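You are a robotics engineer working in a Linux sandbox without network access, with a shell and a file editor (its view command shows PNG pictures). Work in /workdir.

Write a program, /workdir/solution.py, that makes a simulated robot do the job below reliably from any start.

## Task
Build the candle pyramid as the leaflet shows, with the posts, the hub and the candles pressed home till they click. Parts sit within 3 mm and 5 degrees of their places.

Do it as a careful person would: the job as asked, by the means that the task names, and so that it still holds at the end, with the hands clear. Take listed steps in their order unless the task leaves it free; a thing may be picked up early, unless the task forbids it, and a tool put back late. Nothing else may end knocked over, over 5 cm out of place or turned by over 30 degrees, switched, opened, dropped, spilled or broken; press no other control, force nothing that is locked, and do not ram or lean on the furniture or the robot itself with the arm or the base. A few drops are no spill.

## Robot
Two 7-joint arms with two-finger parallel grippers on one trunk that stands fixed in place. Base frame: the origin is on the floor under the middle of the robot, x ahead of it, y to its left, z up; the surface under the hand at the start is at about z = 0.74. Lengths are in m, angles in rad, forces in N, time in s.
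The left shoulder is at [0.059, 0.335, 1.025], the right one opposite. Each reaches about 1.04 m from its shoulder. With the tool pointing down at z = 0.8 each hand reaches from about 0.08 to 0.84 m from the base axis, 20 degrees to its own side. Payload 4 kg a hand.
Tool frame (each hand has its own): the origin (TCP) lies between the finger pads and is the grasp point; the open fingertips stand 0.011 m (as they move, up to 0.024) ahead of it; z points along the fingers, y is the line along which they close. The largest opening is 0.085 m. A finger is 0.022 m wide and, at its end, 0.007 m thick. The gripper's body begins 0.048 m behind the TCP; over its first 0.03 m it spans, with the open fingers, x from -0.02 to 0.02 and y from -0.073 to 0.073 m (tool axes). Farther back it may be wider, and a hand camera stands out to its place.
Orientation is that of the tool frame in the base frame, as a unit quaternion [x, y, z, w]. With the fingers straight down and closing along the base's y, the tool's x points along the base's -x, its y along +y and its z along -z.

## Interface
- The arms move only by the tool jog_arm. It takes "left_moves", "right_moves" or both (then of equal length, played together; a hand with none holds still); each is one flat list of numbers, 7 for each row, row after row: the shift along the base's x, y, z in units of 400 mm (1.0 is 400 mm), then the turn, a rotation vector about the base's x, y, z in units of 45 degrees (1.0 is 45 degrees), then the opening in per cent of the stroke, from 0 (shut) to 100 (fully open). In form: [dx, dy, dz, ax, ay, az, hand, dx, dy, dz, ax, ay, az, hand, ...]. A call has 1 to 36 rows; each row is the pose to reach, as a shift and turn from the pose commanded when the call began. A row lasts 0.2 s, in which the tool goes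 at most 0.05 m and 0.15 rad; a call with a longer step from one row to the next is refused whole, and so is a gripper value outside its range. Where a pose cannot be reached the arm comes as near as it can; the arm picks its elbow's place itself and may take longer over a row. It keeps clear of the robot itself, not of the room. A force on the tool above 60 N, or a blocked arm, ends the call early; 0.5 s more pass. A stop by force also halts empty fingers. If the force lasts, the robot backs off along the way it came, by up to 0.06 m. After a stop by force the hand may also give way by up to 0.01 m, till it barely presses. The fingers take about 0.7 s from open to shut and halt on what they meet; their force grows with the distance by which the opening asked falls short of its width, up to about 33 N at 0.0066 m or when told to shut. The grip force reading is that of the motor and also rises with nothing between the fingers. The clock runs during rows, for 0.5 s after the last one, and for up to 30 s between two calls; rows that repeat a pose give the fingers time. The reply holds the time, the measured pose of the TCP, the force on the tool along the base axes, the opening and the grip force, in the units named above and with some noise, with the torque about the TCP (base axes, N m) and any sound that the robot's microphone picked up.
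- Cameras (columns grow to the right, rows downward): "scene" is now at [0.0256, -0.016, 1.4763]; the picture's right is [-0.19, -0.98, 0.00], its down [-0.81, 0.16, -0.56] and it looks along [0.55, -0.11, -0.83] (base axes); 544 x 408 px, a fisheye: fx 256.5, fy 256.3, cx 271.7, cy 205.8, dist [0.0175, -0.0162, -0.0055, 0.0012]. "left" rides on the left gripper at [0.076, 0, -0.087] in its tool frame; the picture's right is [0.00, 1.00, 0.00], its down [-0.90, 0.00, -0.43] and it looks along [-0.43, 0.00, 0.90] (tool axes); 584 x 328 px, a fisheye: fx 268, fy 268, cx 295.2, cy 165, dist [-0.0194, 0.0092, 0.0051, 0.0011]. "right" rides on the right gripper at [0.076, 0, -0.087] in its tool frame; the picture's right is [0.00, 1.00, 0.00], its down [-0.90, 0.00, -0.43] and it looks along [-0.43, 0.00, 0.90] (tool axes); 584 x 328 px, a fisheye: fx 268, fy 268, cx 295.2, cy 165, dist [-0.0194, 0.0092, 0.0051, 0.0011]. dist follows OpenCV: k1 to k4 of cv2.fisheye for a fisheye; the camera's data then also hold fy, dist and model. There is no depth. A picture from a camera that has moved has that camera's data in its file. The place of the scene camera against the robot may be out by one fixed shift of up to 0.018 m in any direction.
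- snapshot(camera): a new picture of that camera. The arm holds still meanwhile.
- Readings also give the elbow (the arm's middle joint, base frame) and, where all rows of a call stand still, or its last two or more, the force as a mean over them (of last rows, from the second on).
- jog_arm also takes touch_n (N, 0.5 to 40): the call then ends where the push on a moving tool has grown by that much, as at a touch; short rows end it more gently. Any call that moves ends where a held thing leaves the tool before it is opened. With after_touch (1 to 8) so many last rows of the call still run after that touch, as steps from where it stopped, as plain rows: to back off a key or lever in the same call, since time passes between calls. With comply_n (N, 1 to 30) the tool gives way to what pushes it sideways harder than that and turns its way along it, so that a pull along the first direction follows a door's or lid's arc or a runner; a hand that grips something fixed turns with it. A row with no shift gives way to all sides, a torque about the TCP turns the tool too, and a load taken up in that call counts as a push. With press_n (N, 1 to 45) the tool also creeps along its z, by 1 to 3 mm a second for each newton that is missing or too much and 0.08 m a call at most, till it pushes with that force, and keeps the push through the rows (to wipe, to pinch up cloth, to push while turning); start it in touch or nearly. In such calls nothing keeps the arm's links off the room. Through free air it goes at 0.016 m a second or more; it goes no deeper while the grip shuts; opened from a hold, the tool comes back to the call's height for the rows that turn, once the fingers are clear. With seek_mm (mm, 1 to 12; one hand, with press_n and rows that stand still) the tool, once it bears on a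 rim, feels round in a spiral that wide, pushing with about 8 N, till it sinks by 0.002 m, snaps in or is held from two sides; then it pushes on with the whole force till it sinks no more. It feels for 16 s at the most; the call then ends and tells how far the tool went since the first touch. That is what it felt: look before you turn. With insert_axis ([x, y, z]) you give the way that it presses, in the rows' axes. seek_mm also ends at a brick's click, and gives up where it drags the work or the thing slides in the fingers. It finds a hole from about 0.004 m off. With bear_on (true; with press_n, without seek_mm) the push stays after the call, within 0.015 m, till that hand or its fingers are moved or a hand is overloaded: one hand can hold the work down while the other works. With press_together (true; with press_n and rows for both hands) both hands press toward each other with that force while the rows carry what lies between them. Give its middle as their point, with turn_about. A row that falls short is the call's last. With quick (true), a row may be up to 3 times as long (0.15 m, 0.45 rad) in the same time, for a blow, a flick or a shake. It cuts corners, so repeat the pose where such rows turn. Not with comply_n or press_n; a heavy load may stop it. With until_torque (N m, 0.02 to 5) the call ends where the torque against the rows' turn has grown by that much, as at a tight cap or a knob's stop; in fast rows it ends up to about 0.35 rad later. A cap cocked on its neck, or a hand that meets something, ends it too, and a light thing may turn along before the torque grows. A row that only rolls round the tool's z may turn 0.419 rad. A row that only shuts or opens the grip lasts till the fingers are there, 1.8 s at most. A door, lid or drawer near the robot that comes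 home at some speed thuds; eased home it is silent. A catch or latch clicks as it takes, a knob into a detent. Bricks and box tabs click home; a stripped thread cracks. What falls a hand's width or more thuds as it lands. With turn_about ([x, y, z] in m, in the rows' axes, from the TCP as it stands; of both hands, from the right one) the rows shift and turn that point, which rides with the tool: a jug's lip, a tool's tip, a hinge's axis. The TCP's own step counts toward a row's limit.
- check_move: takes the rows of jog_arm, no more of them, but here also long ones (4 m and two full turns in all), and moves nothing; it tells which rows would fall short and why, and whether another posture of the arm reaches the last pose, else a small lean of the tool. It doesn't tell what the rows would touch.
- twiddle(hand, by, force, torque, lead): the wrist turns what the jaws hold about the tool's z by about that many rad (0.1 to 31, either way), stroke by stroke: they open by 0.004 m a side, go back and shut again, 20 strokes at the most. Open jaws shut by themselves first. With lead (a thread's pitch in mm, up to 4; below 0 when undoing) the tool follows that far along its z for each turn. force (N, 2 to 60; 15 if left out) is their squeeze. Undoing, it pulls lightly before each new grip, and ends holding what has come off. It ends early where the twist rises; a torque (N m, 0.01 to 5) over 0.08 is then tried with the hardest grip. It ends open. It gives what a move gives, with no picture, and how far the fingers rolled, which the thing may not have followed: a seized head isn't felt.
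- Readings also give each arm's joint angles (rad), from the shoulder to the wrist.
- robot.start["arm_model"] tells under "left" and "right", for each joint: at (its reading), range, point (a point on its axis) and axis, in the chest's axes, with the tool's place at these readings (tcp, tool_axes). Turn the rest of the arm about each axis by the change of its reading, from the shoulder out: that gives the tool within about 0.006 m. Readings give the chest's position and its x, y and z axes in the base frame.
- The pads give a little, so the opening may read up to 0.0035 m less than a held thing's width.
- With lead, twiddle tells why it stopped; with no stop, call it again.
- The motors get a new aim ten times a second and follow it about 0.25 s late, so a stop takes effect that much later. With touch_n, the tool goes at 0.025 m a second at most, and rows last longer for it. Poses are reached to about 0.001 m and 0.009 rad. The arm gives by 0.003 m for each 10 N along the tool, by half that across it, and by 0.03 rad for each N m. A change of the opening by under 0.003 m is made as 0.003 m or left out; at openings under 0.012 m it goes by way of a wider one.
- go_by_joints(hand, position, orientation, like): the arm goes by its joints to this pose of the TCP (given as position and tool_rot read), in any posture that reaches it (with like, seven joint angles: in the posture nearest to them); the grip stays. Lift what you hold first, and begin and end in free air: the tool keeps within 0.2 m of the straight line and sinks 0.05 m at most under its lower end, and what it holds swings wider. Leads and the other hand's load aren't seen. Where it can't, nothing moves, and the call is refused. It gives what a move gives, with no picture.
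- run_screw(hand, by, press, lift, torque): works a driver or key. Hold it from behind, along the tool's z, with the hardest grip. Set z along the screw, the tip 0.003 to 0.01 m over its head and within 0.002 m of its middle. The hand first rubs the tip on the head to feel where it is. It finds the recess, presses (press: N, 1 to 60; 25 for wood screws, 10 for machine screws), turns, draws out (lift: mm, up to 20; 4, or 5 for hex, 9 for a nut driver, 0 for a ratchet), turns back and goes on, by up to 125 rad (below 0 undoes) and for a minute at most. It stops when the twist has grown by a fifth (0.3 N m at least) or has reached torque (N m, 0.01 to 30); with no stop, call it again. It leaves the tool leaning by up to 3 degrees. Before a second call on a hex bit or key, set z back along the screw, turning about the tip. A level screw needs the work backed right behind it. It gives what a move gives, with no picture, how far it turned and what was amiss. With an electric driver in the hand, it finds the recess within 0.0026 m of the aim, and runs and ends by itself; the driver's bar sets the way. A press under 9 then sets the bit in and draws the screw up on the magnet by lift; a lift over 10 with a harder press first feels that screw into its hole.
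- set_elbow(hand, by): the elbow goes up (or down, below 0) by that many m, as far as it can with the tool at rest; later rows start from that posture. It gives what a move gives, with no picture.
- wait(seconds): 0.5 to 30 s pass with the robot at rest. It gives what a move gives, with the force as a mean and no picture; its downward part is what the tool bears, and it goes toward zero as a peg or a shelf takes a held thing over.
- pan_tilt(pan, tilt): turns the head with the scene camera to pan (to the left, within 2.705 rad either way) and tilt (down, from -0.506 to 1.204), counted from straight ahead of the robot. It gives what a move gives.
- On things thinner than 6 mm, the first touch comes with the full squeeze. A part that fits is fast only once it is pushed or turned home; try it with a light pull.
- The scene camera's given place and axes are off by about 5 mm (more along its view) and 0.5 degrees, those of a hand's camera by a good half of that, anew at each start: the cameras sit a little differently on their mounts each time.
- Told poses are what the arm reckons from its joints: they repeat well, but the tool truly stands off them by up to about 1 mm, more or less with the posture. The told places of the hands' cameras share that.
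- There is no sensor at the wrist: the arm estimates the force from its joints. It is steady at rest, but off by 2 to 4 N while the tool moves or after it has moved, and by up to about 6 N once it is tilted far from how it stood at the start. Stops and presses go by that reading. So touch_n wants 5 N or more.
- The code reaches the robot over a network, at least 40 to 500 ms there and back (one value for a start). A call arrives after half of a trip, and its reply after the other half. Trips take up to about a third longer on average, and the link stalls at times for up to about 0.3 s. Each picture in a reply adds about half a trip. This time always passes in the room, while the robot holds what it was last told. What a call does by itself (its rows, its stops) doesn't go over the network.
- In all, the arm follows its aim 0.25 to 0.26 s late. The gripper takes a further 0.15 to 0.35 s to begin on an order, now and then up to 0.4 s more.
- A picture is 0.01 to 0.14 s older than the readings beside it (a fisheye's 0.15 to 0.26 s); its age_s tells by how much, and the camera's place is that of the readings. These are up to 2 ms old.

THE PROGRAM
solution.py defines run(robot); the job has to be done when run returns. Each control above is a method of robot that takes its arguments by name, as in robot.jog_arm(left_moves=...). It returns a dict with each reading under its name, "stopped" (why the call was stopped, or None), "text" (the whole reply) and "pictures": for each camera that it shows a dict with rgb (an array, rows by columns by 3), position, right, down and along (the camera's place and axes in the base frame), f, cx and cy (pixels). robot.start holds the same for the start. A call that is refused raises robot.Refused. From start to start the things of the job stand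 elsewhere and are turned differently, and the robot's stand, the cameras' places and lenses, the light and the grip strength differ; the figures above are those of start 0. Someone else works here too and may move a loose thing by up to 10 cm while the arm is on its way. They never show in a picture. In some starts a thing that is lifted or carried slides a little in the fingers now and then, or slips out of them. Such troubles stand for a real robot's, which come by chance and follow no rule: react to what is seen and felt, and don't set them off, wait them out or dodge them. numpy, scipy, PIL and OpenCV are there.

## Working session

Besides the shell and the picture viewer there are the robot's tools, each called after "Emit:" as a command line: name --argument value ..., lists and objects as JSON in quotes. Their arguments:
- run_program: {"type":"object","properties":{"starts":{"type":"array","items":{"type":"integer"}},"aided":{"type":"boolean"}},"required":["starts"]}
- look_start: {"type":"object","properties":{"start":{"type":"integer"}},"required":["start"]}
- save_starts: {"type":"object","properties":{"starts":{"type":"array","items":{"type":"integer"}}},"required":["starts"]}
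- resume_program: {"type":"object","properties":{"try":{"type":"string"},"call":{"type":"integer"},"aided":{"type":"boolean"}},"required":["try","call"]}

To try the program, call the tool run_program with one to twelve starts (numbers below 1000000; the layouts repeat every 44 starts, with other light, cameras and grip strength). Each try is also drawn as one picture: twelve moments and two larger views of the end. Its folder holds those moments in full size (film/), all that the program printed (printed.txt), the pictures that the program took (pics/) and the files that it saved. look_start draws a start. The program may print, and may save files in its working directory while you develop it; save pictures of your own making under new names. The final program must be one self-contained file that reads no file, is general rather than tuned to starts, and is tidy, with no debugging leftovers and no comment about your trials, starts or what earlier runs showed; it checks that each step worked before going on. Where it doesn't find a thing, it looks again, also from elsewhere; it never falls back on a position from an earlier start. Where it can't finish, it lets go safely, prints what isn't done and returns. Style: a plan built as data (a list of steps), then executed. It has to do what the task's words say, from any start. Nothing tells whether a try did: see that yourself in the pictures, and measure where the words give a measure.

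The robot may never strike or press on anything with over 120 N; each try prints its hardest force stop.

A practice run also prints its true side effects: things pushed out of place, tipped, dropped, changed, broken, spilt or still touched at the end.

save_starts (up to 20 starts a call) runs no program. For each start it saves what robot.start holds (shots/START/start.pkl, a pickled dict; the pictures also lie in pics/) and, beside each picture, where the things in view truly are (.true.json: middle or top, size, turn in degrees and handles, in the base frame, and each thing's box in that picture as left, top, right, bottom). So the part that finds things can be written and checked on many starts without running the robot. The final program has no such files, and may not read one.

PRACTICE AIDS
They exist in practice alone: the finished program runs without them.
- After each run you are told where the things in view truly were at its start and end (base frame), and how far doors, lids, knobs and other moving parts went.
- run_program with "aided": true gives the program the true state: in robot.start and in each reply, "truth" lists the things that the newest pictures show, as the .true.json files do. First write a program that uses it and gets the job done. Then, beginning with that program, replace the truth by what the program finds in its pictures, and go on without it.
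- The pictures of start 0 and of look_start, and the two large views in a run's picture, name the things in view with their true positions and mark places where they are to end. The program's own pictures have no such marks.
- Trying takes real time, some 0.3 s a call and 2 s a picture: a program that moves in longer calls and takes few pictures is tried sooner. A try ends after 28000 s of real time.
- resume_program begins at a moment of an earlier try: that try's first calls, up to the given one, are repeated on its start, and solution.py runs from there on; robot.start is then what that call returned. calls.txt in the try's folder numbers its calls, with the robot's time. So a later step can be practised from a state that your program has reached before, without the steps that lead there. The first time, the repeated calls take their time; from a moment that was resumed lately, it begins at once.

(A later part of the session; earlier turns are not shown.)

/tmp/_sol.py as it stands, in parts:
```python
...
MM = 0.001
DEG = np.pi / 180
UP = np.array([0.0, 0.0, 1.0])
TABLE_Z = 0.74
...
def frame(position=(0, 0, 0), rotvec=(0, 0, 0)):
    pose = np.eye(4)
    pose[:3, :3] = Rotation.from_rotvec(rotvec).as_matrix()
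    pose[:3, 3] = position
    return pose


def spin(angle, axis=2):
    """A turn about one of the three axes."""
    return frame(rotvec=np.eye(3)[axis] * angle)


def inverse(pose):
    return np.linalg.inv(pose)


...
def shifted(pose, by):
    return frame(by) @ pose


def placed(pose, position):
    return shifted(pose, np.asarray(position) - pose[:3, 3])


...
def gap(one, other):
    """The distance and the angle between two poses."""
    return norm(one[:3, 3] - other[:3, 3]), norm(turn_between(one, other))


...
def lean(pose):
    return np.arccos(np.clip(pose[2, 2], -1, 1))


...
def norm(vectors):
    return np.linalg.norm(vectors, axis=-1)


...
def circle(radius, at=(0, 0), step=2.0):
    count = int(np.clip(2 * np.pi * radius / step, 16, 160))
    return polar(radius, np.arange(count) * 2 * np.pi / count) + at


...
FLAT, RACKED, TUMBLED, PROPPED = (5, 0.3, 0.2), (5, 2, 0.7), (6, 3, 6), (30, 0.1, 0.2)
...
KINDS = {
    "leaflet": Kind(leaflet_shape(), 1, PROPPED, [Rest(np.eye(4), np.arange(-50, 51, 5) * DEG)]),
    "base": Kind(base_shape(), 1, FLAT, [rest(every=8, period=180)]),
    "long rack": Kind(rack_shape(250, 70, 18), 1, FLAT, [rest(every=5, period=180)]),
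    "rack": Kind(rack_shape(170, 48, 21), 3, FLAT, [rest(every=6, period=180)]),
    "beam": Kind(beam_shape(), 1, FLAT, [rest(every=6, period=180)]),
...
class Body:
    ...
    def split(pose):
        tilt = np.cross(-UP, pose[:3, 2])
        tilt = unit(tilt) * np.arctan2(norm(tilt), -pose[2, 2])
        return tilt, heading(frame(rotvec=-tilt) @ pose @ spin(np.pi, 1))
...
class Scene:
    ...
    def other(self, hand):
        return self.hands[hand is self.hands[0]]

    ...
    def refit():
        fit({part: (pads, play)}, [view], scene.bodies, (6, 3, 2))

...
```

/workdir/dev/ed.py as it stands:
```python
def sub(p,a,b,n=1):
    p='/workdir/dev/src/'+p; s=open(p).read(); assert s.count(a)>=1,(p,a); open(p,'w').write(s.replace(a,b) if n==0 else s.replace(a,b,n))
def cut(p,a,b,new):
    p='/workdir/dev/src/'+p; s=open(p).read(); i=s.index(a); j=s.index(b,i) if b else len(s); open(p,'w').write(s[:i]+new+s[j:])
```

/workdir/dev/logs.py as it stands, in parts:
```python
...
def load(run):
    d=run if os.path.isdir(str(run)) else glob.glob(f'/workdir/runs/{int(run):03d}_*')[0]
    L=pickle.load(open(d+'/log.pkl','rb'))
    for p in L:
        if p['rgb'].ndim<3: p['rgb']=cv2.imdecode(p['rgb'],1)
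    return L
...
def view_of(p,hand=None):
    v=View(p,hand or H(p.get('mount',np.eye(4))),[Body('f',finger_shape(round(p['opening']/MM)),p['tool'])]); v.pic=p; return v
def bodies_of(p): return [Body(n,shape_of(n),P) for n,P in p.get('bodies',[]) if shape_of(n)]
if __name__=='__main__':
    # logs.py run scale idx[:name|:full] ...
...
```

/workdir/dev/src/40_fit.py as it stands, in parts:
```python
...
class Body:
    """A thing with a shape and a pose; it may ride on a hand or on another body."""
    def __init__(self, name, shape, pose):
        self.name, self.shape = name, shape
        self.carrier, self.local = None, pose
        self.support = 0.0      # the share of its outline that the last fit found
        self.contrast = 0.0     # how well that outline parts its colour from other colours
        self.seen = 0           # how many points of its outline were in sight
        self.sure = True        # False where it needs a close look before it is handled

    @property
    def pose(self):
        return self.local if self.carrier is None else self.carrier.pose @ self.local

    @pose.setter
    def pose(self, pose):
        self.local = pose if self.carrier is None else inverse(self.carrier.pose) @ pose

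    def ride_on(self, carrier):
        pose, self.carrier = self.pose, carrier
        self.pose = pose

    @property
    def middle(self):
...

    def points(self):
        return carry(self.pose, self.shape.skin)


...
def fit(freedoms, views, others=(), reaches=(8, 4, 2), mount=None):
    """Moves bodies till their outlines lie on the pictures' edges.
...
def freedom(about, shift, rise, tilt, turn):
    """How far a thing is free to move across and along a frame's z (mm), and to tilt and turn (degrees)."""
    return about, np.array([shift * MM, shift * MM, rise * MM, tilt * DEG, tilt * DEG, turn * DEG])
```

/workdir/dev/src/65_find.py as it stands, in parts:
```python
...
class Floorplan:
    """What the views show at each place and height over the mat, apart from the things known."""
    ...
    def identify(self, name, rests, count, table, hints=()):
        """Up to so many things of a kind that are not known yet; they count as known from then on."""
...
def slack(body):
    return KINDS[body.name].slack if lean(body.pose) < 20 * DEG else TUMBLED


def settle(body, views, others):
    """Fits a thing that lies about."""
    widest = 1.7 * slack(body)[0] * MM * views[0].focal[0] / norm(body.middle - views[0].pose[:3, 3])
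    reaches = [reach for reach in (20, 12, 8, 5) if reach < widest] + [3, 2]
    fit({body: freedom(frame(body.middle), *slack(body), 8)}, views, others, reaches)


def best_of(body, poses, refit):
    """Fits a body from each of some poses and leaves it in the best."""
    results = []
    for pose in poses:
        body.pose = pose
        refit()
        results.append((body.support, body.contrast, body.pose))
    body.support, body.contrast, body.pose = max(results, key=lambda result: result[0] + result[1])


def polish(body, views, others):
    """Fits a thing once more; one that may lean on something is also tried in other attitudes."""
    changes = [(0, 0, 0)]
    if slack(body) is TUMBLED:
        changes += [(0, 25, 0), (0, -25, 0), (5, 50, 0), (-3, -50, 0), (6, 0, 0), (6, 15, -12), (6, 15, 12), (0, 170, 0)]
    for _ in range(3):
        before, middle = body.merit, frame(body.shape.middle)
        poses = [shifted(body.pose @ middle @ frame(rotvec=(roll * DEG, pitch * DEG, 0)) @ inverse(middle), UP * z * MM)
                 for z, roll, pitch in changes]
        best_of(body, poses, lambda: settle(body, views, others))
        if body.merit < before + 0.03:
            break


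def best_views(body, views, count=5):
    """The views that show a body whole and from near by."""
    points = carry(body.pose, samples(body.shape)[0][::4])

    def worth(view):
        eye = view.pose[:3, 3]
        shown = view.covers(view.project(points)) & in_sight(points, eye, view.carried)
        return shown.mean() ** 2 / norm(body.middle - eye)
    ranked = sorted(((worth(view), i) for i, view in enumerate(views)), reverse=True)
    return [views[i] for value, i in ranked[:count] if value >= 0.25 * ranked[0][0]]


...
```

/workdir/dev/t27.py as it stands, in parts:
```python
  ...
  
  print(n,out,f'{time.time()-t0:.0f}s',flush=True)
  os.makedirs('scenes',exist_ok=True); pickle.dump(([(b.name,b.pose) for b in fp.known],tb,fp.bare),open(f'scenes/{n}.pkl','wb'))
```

Emit:
run_program --starts '[0,1,2,4]' --aided true

```text
start 0: the program ran to its end; ended at 1531 s after 666 calls; force stops 0; side effects: none; picture: runs/015_start0/film.png
truly, at the start (base frame, m): pyramid base middle [0.598, -0.113, 0.759], turned -82.0 degrees; stage spindle middle [0.772, 0.177, 0.841], turned -163.0 degrees; snowman middle [0.412, 0.009, 0.771], turned -18.0 degrees; fir tree middle [0.424, 0.243, 0.77], turned 26.0 degrees; fir tree middle [0.382, 0.122, 0.77], turned -101.0 degrees; cross beam middle [0.351, -0.116, 0.746], turned 88.0 degrees; wooden vane middle [0.411, -0.267, 0.759], turned 114.0 degrees; wooden vane middle [0.391, -0.516, 0.747], turned -86.0 degrees; wooden vane middle [0.423, -0.4, 0.764], turned 0.0 degrees; wooden vane middle [0.48, -0.531, 0.747], turned -70.0 degrees; wooden vane middle [0.618, -0.307, 0.747], turned -131.0 degrees; wooden vane middle [0.683, -0.462, 0.747], turned -140.0 degrees; turned post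 middle [0.61, 0.27, 0.827], turned -90.0 degrees; turned post middle [0.61, 0.215, 0.827], turned -90.0 degrees; vane hub middle [0.513, 0.103, 0.758], turned 173.0 degrees; red candle middle [0.498, 0.35, 0.781], turned -94.0 degrees
truly, at the end (base frame, m): pyramid base middle [0.598, -0.113, 0.759], turned -82.0 degrees; stage spindle middle [0.597, -0.113, 0.849], turned 127.0 degrees; snowman middle [0.602, -0.144, 0.806], turned -55.0 degrees; fir tree middle [0.622, -0.095, 0.804], turned -132.0 degrees; fir tree middle [0.57, -0.101, 0.803], turned -80.0 degrees; cross beam middle [0.597, -0.113, 0.905], turned -82.0 degrees; wooden vane middle [0.663, -0.184, 0.77], turned -50.0 degrees; wooden vane middle [0.639, -0.057, 0.956], turned 52.0 degrees; wooden vane middle [0.527, -0.101, 0.956], turned 171.0 degrees; wooden vane middle [0.57, -0.047, 0.955], turned 112.0 degrees; wooden vane middle [0.664, -0.121, 0.958], turned -8.0 degrees; wooden vane middle [0.553, -0.166, 0.956], turned -128.0 degrees; turned post middle [0.589, -0.046, 0.834], turned -52.0 degrees; turned post middle [0.608, -0.181, 0.834], turned -53.0 degrees; vane hub middle [0.596, -0.111, 0.956], turned 172.0 degrees; red candle middle [0.529, -0.077, 0.803], turned 28.0 degrees

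start 1: the program ran to its end; ended at 1619 s after 657 calls; force stops 0; side effects: none; picture: runs/015_start1/film.png
truly, at the start (base frame, m): pyramid base middle [0.565, 0.023, 0.759], turned 85.0 degrees; stage spindle middle [0.752, 0.274, 0.841], turned 83.0 degrees; snowman middle [0.403, 0.352, 0.771], turned -52.0 degrees; fir tree middle [0.65, 0.493, 0.77], turned -100.0 degrees; fir tree middle [0.424, 0.175, 0.77], turned -20.0 degrees; cross beam middle [0.373, 0.021, 0.746], turned -78.0 degrees; wooden vane middle [0.424, -0.121, 0.764], turned 0.0 degrees; wooden vane middle [0.414, -0.252, 0.76], turned 43.0 degrees; wooden vane middle [0.473, -0.347, 0.747], turned -172.0 degrees; wooden vane middle [0.628, -0.127, 0.747], turned -17.0 degrees; wooden vane middle [0.571, -0.19, 0.764], turned 0.0 degrees; wooden vane middle [0.662, -0.237, 0.747], turned 67.0 degrees; turned post middle [0.578, 0.378, 0.827], turned -83.0 degrees; turned post middle [0.585, 0.324, 0.827], turned -83.0 degrees; vane hub middle [0.459, 0.251, 0.758], turned -97.0 degrees; red candle middle [0.494, 0.502, 0.781], turned -91.0 degrees
truly, at the end (base frame, m): pyramid base middle [0.565, 0.023, 0.759], turned 85.0 degrees; stage spindle middle [0.565, 0.023, 0.849], turned -28.0 degrees; snowman middle [0.549, 0.049, 0.805], turned -169.0 degrees; fir tree middle [0.596, 0.024, 0.804], turned 170.0 degrees; fir tree middle [0.551, -0.004, 0.804], turned -62.0 degrees; cross beam middle [0.566, 0.024, 0.905], turned -95.0 degrees; wooden vane middle [0.568, -0.046, 0.957], turned -87.0 degrees; wooden vane middle [0.627, -0.008, 0.957], turned -27.0 degrees; wooden vane middle [0.623, 0.061, 0.957], turned 33.0 degrees; wooden vane middle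 [0.507, -0.015, 0.956], turned -147.0 degrees; wooden vane middle [0.561, 0.092, 0.956], turned 93.0 degrees; wooden vane middle [0.503, 0.054, 0.956], turned 153.0 degrees; turned post middle [0.559, -0.045, 0.834], turned -133.0 degrees; turned post middle [0.572, 0.091, 0.834], turned -59.0 degrees; vane hub middle [0.565, 0.023, 0.956], turned -87.0 degrees; red candle middle [0.632, 0.063, 0.803], turned -150.0 degrees

start 2: the program ran to its end; ended at 1858 s after 732 calls; force stops 0; side effects: none; picture: runs/015_start2/film.png
truly, at the start (base frame, m): pyramid base middle [0.61, -0.04, 0.759], turned -90.0 degrees; stage spindle middle [0.632, 0.157, 0.845], turned -98.0 degrees; snowman middle [0.748, 0.134, 0.771], turned 12.0 degrees; fir tree middle [0.776, 0.388, 0.77], turned -89.0 degrees; fir tree middle [0.416, 0.401, 0.77], turned -72.0 degrees; cross beam middle [0.427, -0.046, 0.746], turned -101.0 degrees; wooden vane middle [0.504, -0.244, 0.747], turned 87.0 degrees; wooden vane middle [0.45, -0.471, 0.747], turned -91.0 degrees; wooden vane middle [0.473, -0.35, 0.764], turned 0.0 degrees; wooden vane middle [0.683, -0.18, 0.747], turned 161.0 degrees; wooden vane middle [0.706, -0.289, 0.747], turned -29.0 degrees; wooden vane middle [0.65, -0.432, 0.747], turned -11.0 degrees; turned post middle [0.653, 0.31, 0.827], turned -98.0 degrees; turned post middle [0.645, 0.256, 0.827], turned -98.0 degrees; vane hub middle [0.473, 0.128, 0.758], turned 78.0 degrees; red candle middle [0.539, 0.373, 0.781], turned -91.0 degrees
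truly, at the end (base frame, m): pyramid base middle [0.61, -0.04, 0.759], turned -90.0 degrees; stage spindle middle [0.61, -0.04, 0.849], turned 40.0 degrees; snowman middle [0.621, -0.011, 0.805], turned -129.0 degrees; fir tree middle [0.63, -0.063, 0.804], turned 116.0 degrees; fir tree middle [0.58, -0.045, 0.804], turned 117.0 degrees; cross beam middle [0.61, -0.041, 0.905], turned 90.0 degrees; wooden vane middle [0.545, -0.017, 0.956], turned 160.0 degrees; wooden vane middle [0.676, -0.063, 0.957], turned -20.0 degrees; wooden vane middle [0.622, -0.108, 0.956], turned -80.0 degrees; wooden vane middle [0.557, -0.085, 0.956], turned -140.0 degrees; wooden vane middle [0.598, 0.028, 0.956], turned 100.0 degrees; wooden vane middle [0.663, 0.005, 0.956], turned 40.0 degrees; turned post middle [0.61, 0.028, 0.834], turned 142.0 degrees; turned post middle [0.61, -0.108, 0.834], turned 112.0 degrees; vane hub middle [0.61, -0.04, 0.956], turned -140.0 degrees; red candle middle [0.547, 0.006, 0.803], turned 24.0 degrees

start 4: the program ran to its end; ended at 1673 s after 642 calls; force stops 0; side effects: none; picture: runs/015_start4/film.png
truly, at the start (base frame, m): pyramid base middle [0.533, 0.008, 0.759], turned -97.0 degrees; stage spindle middle [0.765, 0.242, 0.841], turned 36.0 degrees; snowman middle [0.404, 0.334, 0.771], turned -74.0 degrees; fir tree middle [0.565, 0.472, 0.77], turned -80.0 degrees; fir tree middle [0.34, 0.151, 0.77], turned -45.0 degrees; cross beam middle [0.369, 0.016, 0.746], turned -81.0 degrees; wooden vane middle [0.401, -0.165, 0.764], turned -3.0 degrees; wooden vane middle [0.398, -0.225, 0.764], turned -3.0 degrees; wooden vane middle [0.395, -0.285, 0.764], turned -3.0 degrees; wooden vane middle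 [0.658, -0.233, 0.747], turned -128.0 degrees; wooden vane middle [0.514, -0.388, 0.747], turned -144.0 degrees; wooden vane middle [0.541, -0.171, 0.753], turned 89.0 degrees; turned post middle [0.602, 0.396, 0.827], turned -91.0 degrees; turned post middle [0.601, 0.341, 0.827], turned -91.0 degrees; vane hub middle [0.466, 0.184, 0.758], turned -99.0 degrees; red candle middle [0.46, 0.425, 0.781], turned -88.0 degrees
truly, at the end (base frame, m): pyramid base middle [0.533, 0.008, 0.759], turned -97.0 degrees; stage spindle middle [0.53, 0.004, 0.849], turned -39.0 degrees; snowman middle [0.404, 0.334, 0.771], turned -74.0 degrees; fir tree middle [0.513, -0.017, 0.802], turned 77.0 degrees; fir tree middle [0.411, 0.021, 0.749], turned 16.0 degrees; cross beam middle [0.369, 0.016, 0.746], turned -81.0 degrees; wooden vane middle [0.401, -0.165, 0.764], turned -3.0 degrees; wooden vane middle [0.398, -0.225, 0.764], turned -3.0 degrees; wooden vane middle [0.395, -0.285, 0.764], turned -3.0 degrees; wooden vane middle [0.658, -0.233, 0.747], turned -128.0 degrees; wooden vane middle [0.514, -0.388, 0.747], turned -144.0 degrees; wooden vane middle [0.541, -0.171, 0.753], turned 89.0 degrees; turned post middle [0.602, 0.396, 0.827], turned -91.0 degrees; turned post middle [0.601, 0.341, 0.827], turned -91.0 degrees; vane hub middle [0.466, 0.184, 0.758], turned -99.0 degrees; red candle middle [0.46, 0.425, 0.781], turned -88.0 degrees
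Not finished: the tree is not in place
```

```bash
cd /workdir/runs; for r in 015_start0 015_start1 015_start2; do echo == $r; grep -E "TOUCH|CHECK|TROUBLE|SLID|TURN|DETOUR" $r/notes.txt | sed -e 's/  */ /g' -e 's/(0, 0) //' | awk '/TOUCH/{printf "%s", (n?"\n":"") $0; n=1; next} /CHECK/{ $1="";$2="";$3=""; printf " => %s", $0; next} {printf "\n%s", $0}' | sed -e 's/TOUCH //' -e 's/\]\[[^]]*\] =>/] =>/' | cut -c1-130; echo; done
```

```text
== 015_start0
[339] spindle [ 0.7 -0.7 0.5] =>    [-0. -0. 0.][-0. 0. 0.] sup 0.74 0.42 972
[410] tree [ 0.1 -0.5 0.2] =>    [-0.2 0.5 -0.2][-0.1 -0. -0. ] sup 0.73 0.59 201
[456] tree [-0.3 -0.3 -1.1] =>    [0.6 0.4 0. ][ 0.4 -0.2 0. ] sup 0.77 0.59 206
[517] snowman [ 1.9 0.9 -3.3] =>    [-0.1 1.2 -2.4][-3.6 -0. 0.1] sup 0.73 0.44 244
[569] post [-0.4 -0.3 2.3] =>    [-0.1 0. 0.1][-0. 0. -0.] sup 0.81 0.56 355
[631] post [0.1 0.5 2.1] =>    [ 0.4 -0.4 0.8][ 0.2 -0. -0. ] sup 0.84 0.53 379
[690] beam [-0.6 0.5 0.6] =>    [ 0. 0.5 -0.1][ 0.6 -0.5 -0.1] sup 0.76 0.43 279
[746] candle [-0.5 -0.1 1.8] =>    [-0.4 0.5 1.3][0.4 0.1 0. ] sup 0.80 0.53 152
[803] candle [ 0.6 0.2 -0.2] =>    [ 0.3 -0.5 1.1][-0. -0.2 -0. ] sup 0.82 0.56 85
[828] TROUBLE the candle is not where it was
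[874] candle [0.1 0.3 1.6] =>    [ 0.2 0.8 -0.5][-0.8 0. -0. ] sup 0.85 0.74 144
[941] candle [0.2 0.5 0.8] =>    [-0.4 0.1 1.5][0.5 1.3 0. ] sup 0.74 0.56 139
[1017] hub [ 0.5 -0.3 -0.9] =>    [ 2.2 -2.6 -0.2][ 0.9 0.8 -1.4] sup 0.81 0.68 542
[1068] vane [ 0.5 -0.3 -0.1] =>    [-0.2 -0.3 0.4][ 3. -1.5 0.2] sup 0.85 0.67 332
[1118] vane [0. 0.8 1.3] =>    [-0.1 0.3 0.6][ 0.4 -3.1 -0.2] sup 0.87 0.73 323
[1164] vane [ 1. -0.3 -0. ] =>    [-0.1 -0.2 0.9][ 3.2 1.1 -0. ] sup 0.86 0.72 315
[1217] vane [0.4 0.1 0.9] =>    [-0.1 0.1 0.6][-1.6 -1.3 0.7] sup 0.85 0.61 302
[1234] TURN 1.12 vane -90.00
[1304] vane [-0.2 0.6 0.7] =>    [ 0.4 -0.4 0.6][3.4 0.5 1. ] sup 0.85 0.71 315
[1320] DETOUR 4.40 right [ 427.6 -303.6 752.1][113.7 -5.7 -17.7] [420.1 36.1 752.8][-120. 3. -20.]
[1334] TROUBLE the fingers missed the vane
[1353] DETOUR 11.66 left [ 446.7 -298.8 751.7][ 97.7 -0. 167.2] [421.9 -34.9 768.3][ 120. 3. -122.]
[1425] TURN 1.06 vane -30.00
[1511] vane [ 1.2 -0.1 0.4] =>    [ 1.6 -1.6 -0.5][-3.3 -0.8 -0.4] sup 0.34 0.03 295

== 015_start1
[366] spindle [0.6 0.3 0.3] =>    [0. 0. 0.][ 0. -0. 0.] sup 0.76 0.39 1016
[424] tree [ 0.8 1.1 -0.9] =>    [-0.2 -1. -0.3][-0.2 0.1 -0. ] sup 0.63 0.47 203
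[477] tree [-0.8 -1.1 -2. ] =>    [ 0.7 -0. -0.1][-0.2 0.6 -0. ] sup 0.73 0.57 201
[543] snowman [ 0.5 -0.1 -1. ] =>    [-0.5 0.4 -0.7][ 0.4 0.5 -0. ] sup 0.79 0.52 240
[591] post [ 1. -0.3 2.3] =>    [-0.3 0.5 0.3][0.3 0.3 0. ] sup 0.75 0.61 388
[646] post [-1. -0.8 14.2][0. 0.2 0.1]
[659] post [ 0.8 -0.3 2.7] =>    [ 0.1 0.6 -0.6][ 0.3 0.3 -0. ] sup 0.74 0.57 314
[720] beam [0.4 0.3 0.4] =>    [0.4 0.5 0.1][ 0.3 -0.8 0.3] sup 0.84 0.60 302
[774] candle [ 1.9 -0.4 -2.1] =>    [-1.3 -0.3 0.4][-0.2 0.3 -0. ] sup 0.81 0.60 147
[835] candle [0.5 0. 0.2] =>    [ 0.5 -0.4 -0.1][ 0. -1. 0.] sup 0.74 0.53 149
[887] candle [0.5 0.2 2.5] =>    [1.3 0.5 0.3][ 0.4 -0.8 0. ] sup 0.76 0.57 136
[936] candle [-0.3 -0.4 6.4][-0.3 0. -0.4]
[950] candle [ 0.2 0.1 -1. ] =>    [-0.1 0.5 1.4][-0.1 0.2 -0. ] sup 0.74 0.53 142
[1007] hub [-0.4 -0.4 -1. ] =>    [ 1.7 2.3 -0.3][-0.7 0.8 1.5] sup 0.79 0.63 541
[1075] vane [0.7 0.7 0.3] =>    [0.1 0.3 0.6][-2.3 -2.4 0.1] sup 0.80 0.54 322
[1135] vane [ 0.2 -0.2 -1.1] =>    [-0.1 -0.4 0.8][ 3.2 -1.5 -0. ] sup 0.89 0.74 316
[1193] vane [-0.3 0.5 -0.3] =>    [ 0. 0.3 -0.1][ 1.6 -3.2 0.3] sup 0.86 0.68 289
[1239] vane [ 0. 0. -0.4] =>    [ 0.3 -0.3 0.9][4.4 0.9 0.7] sup 0.87 0.73 311
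[1257] TURN 1.16 vane -90.00
[1368] vane [ 1. -0.6 -0.2] =>    [ 0.5 -0.4 0.1][ 3.4 -0.9 -0.1] sup 0.86 0.68 313
[1387] DETOUR 3.88 right [ 588.9 -116.6 752.2][-17.3 10.5 -30.1] [435.5 196.2 752.8][-150. 3. -20.]
[1492] TURN 1.22 vane -120.00
[1584] vane [ 0.4 0.3 14. ][ 0.2 -0.2 0.1]
[1600] vane [0.1 0.4 0.8] =>    [-0.3 -0.3 1.2][ 3. -2.3 -0. ] sup 0.78 0.59 343

== 015_start2

[306] DETOUR 4.20 left [ 722.7 -192.3 753.9][161.6 10.5 -29.4] [691.3 450.6 752.8][180. 3. -20.][420] spindle [ 0.5 0.4 -0.5] =>  
[475] tree [ 0.8 1.3 -0.1] =>    [ 0.5 -0.4 -0.2][-0. -1.3 0.1] sup 0.74 0.55 200
[657] tree [-1.4 -0.1 0.5] =>    [ 0.3 -0.2 0. ][-0.1 -0.2 0. ] sup 0.77 0.59 204
[738] snowman [ 1.4 -0.8 -2.8] =>    [ 0.7 0.9 -0.4][-0.3 -0.7 -0. ] sup 0.77 0.47 241
[796] post [-0.7 0.2 2. ] =>    [ 0.3 -0.9 0.1][-0.1 0.2 -0. ] sup 0.80 0.54 356
[867] post [-0.1 -0.1 1.8] =>    [ 0. -0.1 -0.1][0.1 0.2 0. ] sup 0.82 0.70 347
[942] beam [0.2 0.4 0.3] =>    [-0.3 0.4 0.6][-0. 0.8 0.1] sup 0.82 0.49 339
[1003] candle [ 1. 0.1 -1.1] =>    [1.5 1. 0. ][ 0.6 -0.2 0. ] sup 0.78 0.53 139
[1062] candle [0.2 0.2 1. ] =>    [1.7 0.6 0.7][ 0.3 -1.4 -0. ] sup 0.80 0.61 139
[1114] candle [-0.1 0.2 0.9] =>    [ 0.6 1.1 -1.1][0.9 0.1 0. ] sup 0.82 0.63 133
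[1154] TROUBLE the candle is not where it was
[1230] candle [0. 0.4 1.7] =>    [-0.8 1.5 -0.1][0.3 0.8 0. ] sup 0.83 0.58 136
[1290] hub [0.1 0.4 0.4] =>    [ 1.9 0.5 -0.4][0. 0.6 0.9] sup 0.83 0.66 546
[1346] vane [ 0.5 -0.3 0.5] =>    [-0.2 0. 0.2][ 3.3 -1.7 0.2] sup 0.86 0.70 317
[1403] vane [ 0.6 -0.1 -0.6] =>    [-0.1 0.4 0.5][ 0.7 -3.6 -0. ] sup 0.85 0.72 340
[1467] vane [-0.4 0. 0.6] =>    [0.1 0.4 0.9][-3.7 -1.4 -0.4] sup 0.84 0.73 356
[1533] vane [ 0.3 0.1 -1. ] =>    [-0.1 -0.8 0.5][3.2 1.7 0.5] sup 0.87 0.78 314
[1550] TURN 1.20 vane 90.00
[1643] vane [-0.6 -0. 0.7] =>    [-0.7 0.4 0.7][-2.7 -2.8 -0.2] sup 0.83 0.58 313
[1663] DETOUR 2.35 right [ 669.7 -270.3 753.4][-28.8 10.3 -31. ] [413.9 120.1 752.8][-30. 3. -20.]
[1734] TURN 1.13 vane 30.00
[1787] TROUBLE the right hand did not get there (out of reach)
[1833] vane [0.1 0.6 0.1] =>    [-0.1 0.1 0.5][-3.6 -1.3 -0.1] sup 0.84 0.71 355
```

```bash
cd /workdir/runs && grep -v "   mv" 015_start4/notes.txt | sed 's/  */ /g' | awk '/PLAN tree/{n++} n>=2' | head -70 | cut -c1-150
```

```text
[449] PLAN tree 3.13 left [565.3 480.2 776. ][ 90.1 29.8 -179.8] [511.2 -24.2 809.3][-112.8 30.4 -179.8] 42.80
[459] pre tree [-0.4 0.9 -0. ][-0. -0.1 -0. ] sup 0.67 0.53 125
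[459] TRUTH tree [ 0.2 -0.7 -0.3] yaw -80.00 0 tilt 0 0.14
[465] closed tree 20.50 of 20.80
[486] held tree [0.2 0.2 0.1][ 0.2 -0.1 0. ] sup 0.67 0.30 107
[486] TRUTH tree [-0.3 0.9 -0.7] yaw 77.00 157 tilt 1 0.72
[486] host spindle [-0.1 0.5 -0.2][-0.2 0.4 -0.1] sup 0.70 0.36 235
[489] held tree [ 0.1 -0.2 -0.1][ 0.1 -0. -0. ] sup 0.60 0.25 106
[489] TRUTH tree [-0.1 0.8 -0.3] yaw 77.00 157 tilt 0 0.42
[489] host spindle [ 0.2 0.1 -0.1][-0. -0. 0.] sup 0.71 0.41 408
[495] TOUCH tree (0, 0) [-1.3 -1.2 -0.1][ 0.2 -0. 0.3]
[507] host spindle [ 0.2 -0.8 0.5][ 2.5 -2. -1.1] sup 0.71 0.39 708
[507] CHECK tree [ 0.3 0.7 -0.2][ 0.1 -0.2 -0. ] sup 0.75 0.56 199
[507] TRUTH tree [ 0.2 1.4 -0.3] yaw 77.00 156 tilt 3 3.20
[586] search tree
[675] search tree
[764] search tree
[853] search tree
[942] search tree ('[849.3 634.8 740. ][0. 0. 0.]', np.float64(0.6))
[975] examine tree
[1000] examine tree
[1084] search tree
[1174] search tree
[1263] search tree ('[847.6 644.2 740. ][ 0.4 -0. -0. ]', np.float64(0.69))
[1296] examine tree
[1322] examine tree
[1406] search tree
[1495] search tree
[1584] search tree
[1673] search tree
```

```bash
cd /workdir/runs && sed 's/  */ /g' 015_start4/notes.txt | awk '/PLAN tree/{n++} n==1' | head -24 | cut -c1-330; grep -B1 -A6 "TROUBLE" 015_start2/notes.txt | grep -v "^--" | sed 's/  */ /g' | cut -c1-170 | awk 'NR<=2 || (NR>=9 && NR<=10)'; grep -B2 "TROUBLE" 015_start0/notes.txt | sed 's/  */ /g' | cut -c1-200
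```

```text
[390] PLAN tree 2.89 left [348. 146.7 776.7][-30. 29.9 180. ] [511.2 -24.2 809.3][-112.8 30.4 -179.8] 42.80
[397] mv l 24 [423.9 103.1 914.8] err [0.1 0. 0.5][-0.1 -0.2 0.2] w 42.80 F [-0.9 0.7 1.3] 
[399] mv l 6 [371.7 132.7 824.7] err [-0.1 -0.3 0.4][-0.2 0. -0.5] w 42.80 F [-1.8 1.1 0.6] 
[399] pre tree [ 0.9 -0.7 -0. ][0.1 0. 0. ] sup 0.76 0.51 123
[399] TRUTH tree [-1.6 0.8 -0.9] yaw -45.00 0 tilt 0 0.05
[401] mv l 3 [366.5 135.7 810.9] err [ 0.2 -0.2 -0.4][ 0.3 -0. 0.1] w 42.80 F [-1.2 1.3 0.9] 
[404] mv l 10 [348.9 146.2 776.5] err [-0.1 0.3 -0.1][ 0.3 -0. 0.1] w 42.80 F [-1.3 0.3 1.5] {'touch_n': 9} 
[406] mv l 2 [349. 145.8 776.8] err [ 0.1 -0.4 0.3][-0.4 -0. -0.1] w 20.10 F [-1.1 0.2 1.1] 
[406] closed tree 20.10 of 20.80
[408] mv l 6 [349. 146.8 808.6] err [ 0. 1. -0.2][ 0. 0. -0.] w 20.10 F [-1. 0.3 0.8] 
[410] mv l 24 [399.9 63.4 833.7] err [-103.2 106.2 -16.1][-18.2 -6.7 50.5] w 0.00 F [-0.6 0.9 1.6] stopped in row 11 (left hand): the held thing left the tool; the commanded 
[412] mv l 2 [400. 63.2 833.7] err [ 0.1 -0.2 0. ][0. 0. 0.] w 0.00 F [-0.2 0.3 1.2] 
[414] mv l 2 [400. 63.2 833.7] err [0. 0. 0.][0. 0. 0.] w 42.80 F [-0.1 0.5 1.2] 
[415] mv l 5 [400.9 53.6 872.6] err [ 0.2 -0.2 0. ][0. 0. 0.] w 42.80 F [-0.5 0.4 1.5] 
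[415] TROUBLE the left hand did not get there (stopped in row 11 (left hand): the held thing left the tool; the commanded pose is now the measured one)
[417] mv l 7 [411.5 45.7 862.6] err [0.2 0.1 0.2][-0.2 0.1 -0.1] w 42.80 F [-0.8 0.2 1.6] 
[423] mv l 24 [418. 86.9 862.2] err [-0.5 0.1 -0.2][-0.1 -0. 0.2] w 42.80 F [-0.1 0.9 0.6] 
[424] mv l 1 [419. 86.6 862.6] err [ 0.5 -0.2 0.2][-0.1 -0. 0.2] w 42.80 F [-0.4 1.2 0.6] 
[430] mv l 24 [386.5 68.6 862.3] err [-0.1 0.4 -0.2][-0.2 -0.4 -0.3] w 42.80 F [-0.3 1.9 1.3] 
[434] mv l 14 [371.8 59.5 862.4] err [-0.1 -0.4 -0. ][ 0.1 -0.2 0.3] w 42.80 F [-0.1 -0.1 1.6] 
[434] examine tree
[438] mv l 10 [331.8 14.8 943.7] err [-0.4 0.5 -0.2][-0.3 -0.1 -0.2] w 42.80 F [-0.4 0. 1.1] 
[443] mv l 23 [463.3 13.8 944.2] err [ 0.2 -0.5 0.3][-0. 0.1 0.1] w 42.80 F [-0.2 -0.6 -0.2] 
[449] mv l 23 [440.4 143.1 944.3] err [ 0.1 -0.1 0.4][ 0.1 -0.3 -0. ] w 42.80 F [ 0. 1. -0.6] 
[1154] pre candle [7.4 0.4 0.4][-0.2 0. -0. ] sup 0.83 0.73 67
[1154] TROUBLE the candle is not where it was
[1787] mv r 24 [ 605.3 -64.5 1047.9] err [ -5.6 -23.3 -2.6][ 10.9 10.2 -93.4] w 34.00 F [-0.5 0.9 -1.7] right hand out of reach, approached as far as the arm can: row 7 (
[1787] TROUBLE the right hand did not get there (out of reach)
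[828] mv l 23 [525.8 338.5 846.5] err [ 0.1 0.3 -0.1][ 0.1 -0.1 -0.1] w 35.50 F [ 2. 0.4 -0.6] 
[828] pre candle [-6.2 -6.1 0.3][ 0.2 0.2 -0. ] sup 0.86 0.77 67
[828] TROUBLE the candle is not where it was
--
[1332] mv r 2 [ 432.8 -305.6 780.8] err [-0.2 0.1 0. ][ 0.2 0. -0. ] w 38.00 F [0.6 1.6 0.7] 
[1334] mv r 5 [ 432.3 -305.3 819.4] err [-0.5 0.3 -1.4][0. 0. 0.] w 38.00 F [ 0. 1.7 -1.8] 
[1334] TROUBLE the fingers missed the vane
```

```bash
cd /workdir/runs && sed 's/  */ /g' 015_start0/notes.txt | awk '/^\[132[0-9]\]/{f=1} f' | grep -v "mv . [0-9]* .* F \[[^]]*\] *$" | cut -c1-230 | head -60
```

```text
[1320] host hub [-0.1 -0.2 0.1][-0.4 -0.2 -1.1] sup 0.80 0.49 217
[1320] CHECK vane [ 0.4 -0.4 0.6][3.4 0.5 1. ] sup 0.85 0.71 315
[1320] TRUTH vane [ 0.7 -0.9 -0.2] yaw -99.00 -99 tilt 3 1.46
[1320] PLAN vane
[1320] DETOUR 4.40 right [ 427.6 -303.6 752.1][113.7 -5.7 -17.7] [420.1 36.1 752.8][-120. 3. -20.]
[1325] pre vane [-0.3 -0.3 0. ][-0.5 0.9 0.2] sup 0.83 0.55 217
[1325] TRUTH vane [ 0.7 -0.4 1.2] yaw 114.00 114 tilt 18 17.56
[1329] mv r 10 [ 432.4 -305.2 778.8] err [ 0.5 0.6 -0.1][0.1 0.1 0.2] w 38.00 F [0.5 1. 1.1] {'touch_n': 9} 
[1330] closed vane 12.00 of 16.12
[1334] TROUBLE the fingers missed the vane
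[1353] examine vane ('[19.4 5.1 -0.4][ 47.9 -170.1 -9.4]', np.float64(0.8), np.float64(0.56))
[1353] PLAN vane
[1353] DETOUR 11.66 left [ 446.7 -298.8 751.7][ 97.7 -0. 167.2] [421.9 -34.9 768.3][ 120. 3. -122.]
[1373] pre vane [1. 0.3 0. ][ 0.3 -1.3 0.3] sup 0.87 0.56 211
[1373] TRUTH vane [-0.3 -0.5 0.9] yaw 98.00 98 tilt 167 165.85
[1377] mv l 10 [ 440.1 -280. 770.5] err [-0.3 0.6 0.1][-0.2 -0.2 0.2] w 34.40 F [-0.3 0.2 0.8] {'touch_n': 9} 
[1378] closed vane 12.00 of 11.80
[1387] held vane [-0.1 0.6 0.5][ 0. -0. 0.3] sup 0.83 0.36 87
[1387] TRUTH vane [ 0.2 0.1 -0.2] yaw 121.00 121 tilt 122 122.09
[1392] mv l 13 [426.3 -10.7 776.7] err [-0.5 -0.2 -0.4][ 0. -0.1 -0.4] w 12.00 F [ 2.6 -0.7 -0.3] {'touch_n': 6} 
[1395] elbow 0.09 0.01
[1425] examine vane ('[-16.9 -9.9 -27.6][-56.1 93.3 1. ]', np.float64(0.82), np.float64(0.66))
[1425] PLAN vane 8.41 right [389.7 -35.9 769.5][122.1 11.4 166.5] [ 629.1 -139.3 985.7][ -39.5 10.5 -179.9] 19.80
[1425] TURN 1.06 vane -30.00
[1444] host hub [0.6 0. 0.5][-0.3 -0.2 0.8] sup 0.72 0.30 129
[1448] mv r 10 [ 554.9 -126.5 980.6] err [-0.5 0.4 0.1][-0.2 -0.1 -0.2] w 34.00 F [1.3 0. 0.8] {'touch_n': 9} 
[1450] closed vane 12.00 of 11.80
[1467] heading hub [-0.8 0.2 -1.1][-0.3 -0.2 0.6] sup 0.77 0.47 266
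[1467] PLAN vane 6.25 right [389.7 -35.9 769.5][122.1 11.4 166.5] [ 610.9 -151.5 985.5][ -67.9 10.1 -178.9] 19.80
[1480] pre vane [ 0.3 -0.4 -0.6][ 0.8 -0.4 0.2] sup 0.82 0.64 175
[1480] TRUTH vane [-1.6 -1.1 9.2] yaw 125.00 125 tilt 167 13.99
[1484] mv r 11 [389.6 -37. 769.1] err [-0.2 -0.2 0.2][-0.1 0.1 0.1] w 19.90 F [0.4 0.3 1.3] {'touch_n': 9} 
[1485] closed vane 12.00 of 11.80
[1500] held vane [-0.1 -0.1 -0.2][ 0.1 -0. -0. ] sup 0.80 0.61 142
[1500] TRUTH vane [0.3 0.5 9.4] yaw -68.00 -68 tilt 178 2.31
[1502] held vane [ 0.1 -0.4 0.3][-0.2 -0.2 0.1] sup 0.80 0.64 156
[1502] TRUTH vane [ 0.2 -0.1 9. ] yaw -68.00 -68 tilt 178 2.26
[1502] host hub [-0.4 0.6 -0.6][ 0. -0. 0.3] sup 0.81 0.50 120
[1505] held vane [ 0.1 0.1 -0.2][ 0.1 0.1 -0.1] sup 0.77 0.65 141
[1505] TRUTH vane [-0.5 0. 10. ] yaw -68.00 -68 tilt 178 1.98
[1505] host hub [ 0.1 0.1 -0.1][-0.1 0.1 -0.4] sup 0.80 0.45 175
[1511] mv r 13 [ 611.5 -149.8 985.8] err [0.9 0.1 7.4][-0. -0.2 -0.2] w 12.00 F [1.2 2.5 2.5] {'touch_n': 6} stopped in row 12 (right hand): the force on the tool changed by as much as
[1511] TOUCH vane (0, 0) [ 1.2 -0.1 0.4][-0. -0.2 -0.2]
[1512] mv r 2 [ 611. -149.8 985.8] err [-0.5 0. 0. ][0. 0. 0.] w 19.90 F [ 0.8 1.8 -0.5] heard: thud
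[1527] host hub [ 0.3 -0.3 1.2][-0.2 0.5 0. ] sup 0.74 0.42 154
[1527] CHECK vane [ 1.6 -1.6 -0.5][-3.3 -0.8 -0.4] sup 0.34 0.03 295
```

```bash
cd /workdir/dev && cat > stats.py <<'E'
import sys,re,glob,numpy as np,collections
np.set_printoptions(suppress=True,precision=1,linewidth=200)
num=lambda s:[float(x) for x in re.findall(r'-?\d+\.?\d*',s)]
S=collections.defaultdict(list)
for d in sorted(sum([glob.glob(f'/workdir/runs/{a}*') for a in sys.argv[1:]],[])):
    prev=None
    for l in open(d+'/notes.txt'):
        w=l.split()
        if len(w)<3 or w[1]=='mv': continue
        if w[1]=='TRUTH' and prev[1] in('pre','held','CHECK'):
            v=num(l.split(w[2],1)[1]); sup=num(' '.join(prev).split('sup')[1])
            S[prev[1],w[2]].append(v[:3]+[v[-2]-v[-1]]+sup[:2])
            if prev[1]=='held' and (np.abs(v[:3]).max()>2.6 or abs(v[-2]-v[-1])>2.5): print(d[-11:],re.sub(' +',' ',l.strip()),sup)
        prev=w
for k in sorted(S):
    a=np.array(S[k]); print(k,len(a),'mean',a[:,:4].mean(0),'sd',a[:,:4].std(0),'sup min',a[:,4].min(),'mean',a[:,4].mean().round(2))
E
python3 stats.py 015; grep "^\[1787\]" ../runs/015_start2/notes.txt | head -1 | cut -c100-500;  grep -B6 "^\[1787\] TR" ../runs/015_start2/notes.txt | sed 's/  */ /g' | cut -c1-150
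```

```text
/015_start0 [1153] TRUTH vane [ 0.3 -0.9 2.8] yaw -69.00 -69 tilt 3 0.99 [0.83, 0.63, 139.0]
/015_start0 [1500] TRUTH vane [0.3 0.5 9.4] yaw -68.00 -68 tilt 178 2.31 [0.8, 0.61, 142.0]
/015_start0 [1502] TRUTH vane [ 0.2 -0.1 9. ] yaw -68.00 -68 tilt 178 2.26 [0.8, 0.64, 156.0]
/015_start0 [1505] TRUTH vane [-0.5 0. 10. ] yaw -68.00 -68 tilt 178 1.98 [0.77, 0.65, 141.0]
/015_start1 [826] TRUTH candle [-1.7 -1. 3. ] yaw 33.00 124 tilt 0 1.17 [0.72, 0.36, 62.0]
/015_start1 [829] TRUTH candle [-1.7 -1. 3.2] yaw 33.00 124 tilt 2 0.57 [0.65, 0.29, 62.0]
/015_start2 [732] TRUTH snowman [ 0.3 -0.6 -0.7] yaw 113.00 101 tilt 3 5.61 [0.71, 0.24, 112.0]
/015_start2 [993] TRUTH candle [-2.7 -0.3 2.6] yaw 24.00 114 tilt 0 0.32 [0.73, 0.57, 63.0]
/015_start2 [1337] TRUTH vane [ 0.2 -0.4 -2.8] yaw -138.00 -138 tilt 2 1.02 [0.7, 0.54, 92.0]
('CHECK', 'beam') 3 mean [ 0.2  0.8  0.7 -0.2] sd [0.7 0.2 1.  0.1] sup min 0.76 mean 0.81
('CHECK', 'candle') 4 mean [-0.2  0.2  0.8 -0.1] sd [0.5 0.6 1.2 0.1] sup min 0.74 mean 0.78
('CHECK', 'hub') 3 mean [ 2.1  0.   0.6 -0.6] sd [0.  2.5 1.  0.7] sup min 0.79 mean 0.81
('CHECK', 'post') 6 mean [ 0.3  0.1  1.1 -0.2] sd [0.4 0.6 0.9 0.1] sup min 0.74 mean 0.79
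('CHECK', 'snowman') 3 mean [-0.5  1.4 -0.6 -0.1] sd [0.3 0.8 0.5 0.4] sup min 0.73 mean 0.76
('CHECK', 'spindle') 4 mean [ 0.1 -0.   0.8 -0.3] sd [0.5 0.6 0.6 0.1] sup min 0.74 mean 0.76
('CHECK', 'tree') 7 mean [ 0.3  0.2  0.3 -0.1] sd [0.5 0.7 0.6 0.2] sup min 0.63 mean 0.73
('CHECK', 'vane') 17 mean [-0.1  0.1 -1.4  2.7] sd [0.5 0.7 1.2 0.9] sup min 0.78 mean 0.85
('held', 'beam') 9 mean [-0.   0.2  0.4  0. ] sd [0.4 0.3 1.1 0.4] sup min 0.86 mean 0.88
('held', 'candle') 6 mean [-1.8 -0.7  2.4 -0.2] sd [0.5 0.7 0.6 0.9] sup min 0.65 mean 0.74
('held', 'hub') 9 mean [ 0.   0.   0.9 -0.2] sd [0.4 0.3 1.  0.6] sup min 0.76 mean 0.8
('held', 'post') 14 mean [-0.1  0.5 -0.2 -0.1] sd [0.3 0.9 0.8 0.4] sup min 0.75 mean 0.81
('held', 'snowman') 6 mean [-0.1 -0.1  0.5 -0.6] sd [0.3 0.6 0.9 1. ] sup min 0.67 mean 0.72
('held', 'spindle') 8 mean [-0.4 -0.2  0.2 -0.1] sd [0.6 0.8 0.6 0.5] sup min 0.53 mean 0.61
('held', 'tree') 14 mean [ 0.2  0.1 -0.  -0.1] sd [0.6 0.9 1.2 0.3] sup min 0.53 mean 0.67
('held', 'vane') 61 mean [-0.1  0.   0.9  9.2] sd [ 0.5  0.5  2.3 37.9] sup min 0.69 mean 0.82
('pre', 'beam') 3 mean [ 0.  -0.2  0.3 -0.1] sd [0.4 0.2 0.9 0. ] sup min 0.88 mean 0.92
('pre', 'candle') 4 mean [ 0.8  2.4  2.5 -0.4] sd [0.6 0.9 1.1 0.1] sup min 0.79 mean 0.85
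('pre', 'hub') 3 mean [-0.3  0.2  0.9 -0.1] sd [0.6 0.4 0.8 0. ] sup min 0.81 mean 0.82
('pre', 'post') 6 mean [-0.1  0.4 -0.6 -0.2] sd [0.5 0.9 0.7 0.1] sup min 0.73 mean 0.78
('pre', 'snowman') 3 mean [ 0.   0.  -0.6 -0.1] sd [0.5 0.6 0.6 0. ] sup min 0.78 mean 0.81
('pre', 'spindle') 4 mean [ 0.4 -0.2 -1.1 -0.2] sd [0.5 0.7 0.4 0.1] sup min 0.57 mean 0.65
('pre', 'tree') 8 mean [ 0.3  0.1 -0.3 -0.1] sd [0.8 0.7 0.3 0. ] sup min 0.63 mean 0.71
('pre', 'vane') 23 mean [ 0.1 -0.1  1.   6.9] sd [ 0.8  0.8  2.  31.1] sup min 0.79 mean 0.86
  0.9 -1.7]   right hand out of reach, approached as far as the arm can: row 7 (row 7: joint 1 at its end (1 is at the shoulder); short by 0.003 m and 0.105 rad)
[1774] mv r 2 [575.3 -70.3 980.8] err [-0.2 0.6 -1.2][0. 0. 0.] w 34.00 F [ 0.9 -1. 1.7] 
[1776] mv r 5 [ 575.6 -70.5 1020.9] err [ 0.3 -0.2 0.1][-0. -0. 0.1] w 34.00 F [-0.9 0.1 -1.9] 
[1776] elbow 0.08 0.02
[1783] mv r 24 [ 603.9 -69. 1046.4] err [ 0.4 0.1 -0.1][-0.2 -0.1 -0.7] w 34.00 F [-1. -0.8 -2.1] 
[1785] mv r 4 [ 603.1 -68.9 1046.7] err [-0.4 0.2 0.2][0.3 0.2 0.2] w 34.00 F [-1.1 0.5 -2. ] 
[1787] mv r 24 [ 605.3 -64.5 1047.9] err [ -5.6 -23.3 -2.6][ 10.9 10.2 -93.4] w 34.00 F [-0.5 0.9 -1.7] right hand out of reach, approached as far as 
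[1787] TROUBLE the right hand did not get there (out of reach)
```

```bash
cd /workdir/dev && python3 - <<'E'
from ed import *
sub('40_fit.py','''    def points(self):''','''    @property
    def evidence(self):
        """Ranks poses of one thing in the same views; an outline that shows more of the thing counts for more."""
        return self.seen * (self.merit - 0.6)

    def points(self):''')
cut('65_find.py','def settle(','def best_views','''def settle(body, views, others):
    """Fits a thing that lies about.  A pose in which it sinks into the mat or floats loses its contrast."""
    widest = 1.7 * slack(body)[0] * MM * views[0].focal[0] / norm(body.middle - views[0].pose[:3, 3])
    reaches = [reach for reach in (20, 12, 8, 5) if reach < widest] + [3, 2]
    fit({body: freedom(frame(body.middle), *slack(body), 8)}, views, others, reaches)
    points = body.points()
    height = points[:, 2].min() - TABLE_Z
    if height > 0:
        near = [other.points() for other in others if norm(other.middle - body.middle) < other.shape.radius + 0.1]
        height = min([height] + [cKDTree(some).query(points)[0].min() / 2 for some in near])
    body.contrast *= np.interp(abs(height), (4 * MM, 9 * MM), (1, 0))


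def best_of(body, poses, refit):
    """Fits a body from each of some poses and leaves it in the best."""
    results = []
    for pose in poses:
        body.pose = pose
        refit()
        results.append(copy.copy(body))
    vars(body).update(vars(max(results, key=lambda result: result.evidence)))


def polish(body, views, others):
    """Fits a thing once more; one that may lean on something is also tried in other attitudes."""
    changes = [(0, 0, 0)]
    if slack(body) is TUMBLED:
        changes += [(6, 0, 0), (6, 0, -12), (6, 0, 12)]
    if body.name == "vane":
        changes += [(0, 25, 0), (0, -25, 0), (5, 50, 0), (-3, -50, 0), (6, 15, -12), (6, 15, 12), (0, 180, 0)]
    middle = frame(body.shape.skin.mean(0))
    for _ in range(3):
        before = body.merit
        turned = body.pose @ middle if body.name == "vane" else placed(level_axes(body.pose), (body.pose @ middle)[:3, 3])
        poses = [shifted(turned @ frame(rotvec=(roll * DEG, pitch * DEG, 0)) @ inverse(turned) @ body.pose, UP * z * MM)
                 for z, roll, pitch in changes]
        best_of(body, poses, lambda: settle(body, views, others))
        if abs(body.merit - before) < 0.03:
            break


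def level_axes(pose):
    """Upright axes whose x points where a pose's z leans to."""
    return spin(np.arctan2(pose[1, 2], pose[0, 2]))


''')
E
cat > t39.py <<'E'
# replay of examine on logged views
from logs import *
def replay(run,name,only=None):
    L=load('../runs/'+run)
    for i,p in enumerate(L):
        if p['tag']=='examine '+name and (only is None or i in only):
            views=[view_of(q) for q in L[i-2:i+1]]; B0=bodies_of(L[i-1]); B=bodies_of(p)
            k=[k for k in range(len(B)) if B[k].name==name and gap(B[k].pose,B0[k].pose)[0]>1e-7][0]
            part=B0[k]; kind=KINDS[name]; c=part.middle[:2]; t0=time.time()
            plan=Floorplan(views,[b for b in B0 if b is not part],c+np.array([[-1],[1]])*.15)
            f=plan.identify(name,kind.rests+kind.falls,1,c+circle(.05),[part.pose])[0]
            flip=Body(name,f.shape,f.pose@frame((0,0,.0116),(np.pi,0,0))); settle(flip,views,plan.known[:-1])
            T=[t for t in p['truth'] or [] if name in t['name']]; t=min(T,key=lambda t:norm(t['centre']-f.middle)) if T else None
            print(run,i,f"lean {lean(f.pose)/DEG:.0f} ev {f.evidence:.0f} merit {f.merit:.2f} | flip ev {flip.evidence:.0f} {flip.merit:.2f} |",t and ((t['centre']-f.middle)*1000,t['tilt']),f'{time.time()-t0:.0f}s')
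if __name__=='__main__':
    for r in sys.argv[1:]: replay(r,'vane')
E
export OMP_NUM_THREADS=1; (python3 t39.py 015_start0 > /tmp/a & python3 t39.py 015_start1 >/tmp/b; wait); cat /tmp/a /tmp/b
```

```text
015_start0 26 lean 31 ev 506 merit 1.44 | flip ev 407 1.24 | (array([0.39, 0.16, 1.46]), 32) 4s
015_start0 29 lean 31 ev 557 merit 1.55 | flip ev 469 1.35 | (array([-0.  ,  0.2 ,  1.85]), 32) 4s
015_start0 32 lean 32 ev 559 merit 1.55 | flip ev 472 1.34 | (array([-0.29, -0.67,  1.58]), 32) 4s
015_start0 35 lean 32 ev 559 merit 1.55 | flip ev 466 1.31 | (array([-0.02, -0.11,  1.52]), 32) 4s
015_start0 38 lean 1 ev 330 merit 1.25 | flip ev 280 1.04 | (array([-0.37, -0.06,  2.12]), 2) 4s
015_start0 41 lean 18 ev 427 merit 1.29 | flip ev 331 1.10 | (array([ 0.35, -0.61,  1.14]), 18) 5s
015_start0 144 lean 167 ev 493 merit 1.36 | flip ev 93 0.76 | (array([ 0.48, -0.2 ,  1.  ]), 167) 4s
015_start0 149 lean 167 ev 499 merit 1.47 | flip ev 118 0.82 | (array([ 0.04, -0.59,  0.96]), 167) 4s
015_start1 26 lean 32 ev 563 merit 1.54 | flip ev 466 1.34 | (array([0.15, 0.9 , 0.83]), 32) 4s
015_start1 29 lean 32 ev 561 merit 1.55 | flip ev 444 1.28 | (array([-0.61,  0.85,  0.93]), 32) 3s
015_start1 32 lean 32 ev 516 merit 1.49 | flip ev 426 1.26 | (array([-0.19,  0.91,  0.85]), 32) 5s
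015_start1 35 lean 18 ev 481 merit 1.40 | flip ev 360 1.14 | (array([-0.31,  0.86,  1.1 ]), 18) 4s
015_start1 38 lean 1 ev 367 merit 1.37 | flip ev 311 1.11 | (array([-0.45,  1.05,  1.25]), 2) 5s
015_start1 41 lean 2 ev 299 merit 1.16 | flip ev 256 1.00 | (array([0.05, 0.42, 1.58]), 2) 4s
015_start1 145 lean 31 ev 529 merit 1.45 | flip ev 410 1.23 | (array([-0.03, -0.62,  1.25]), 32) 4s
```

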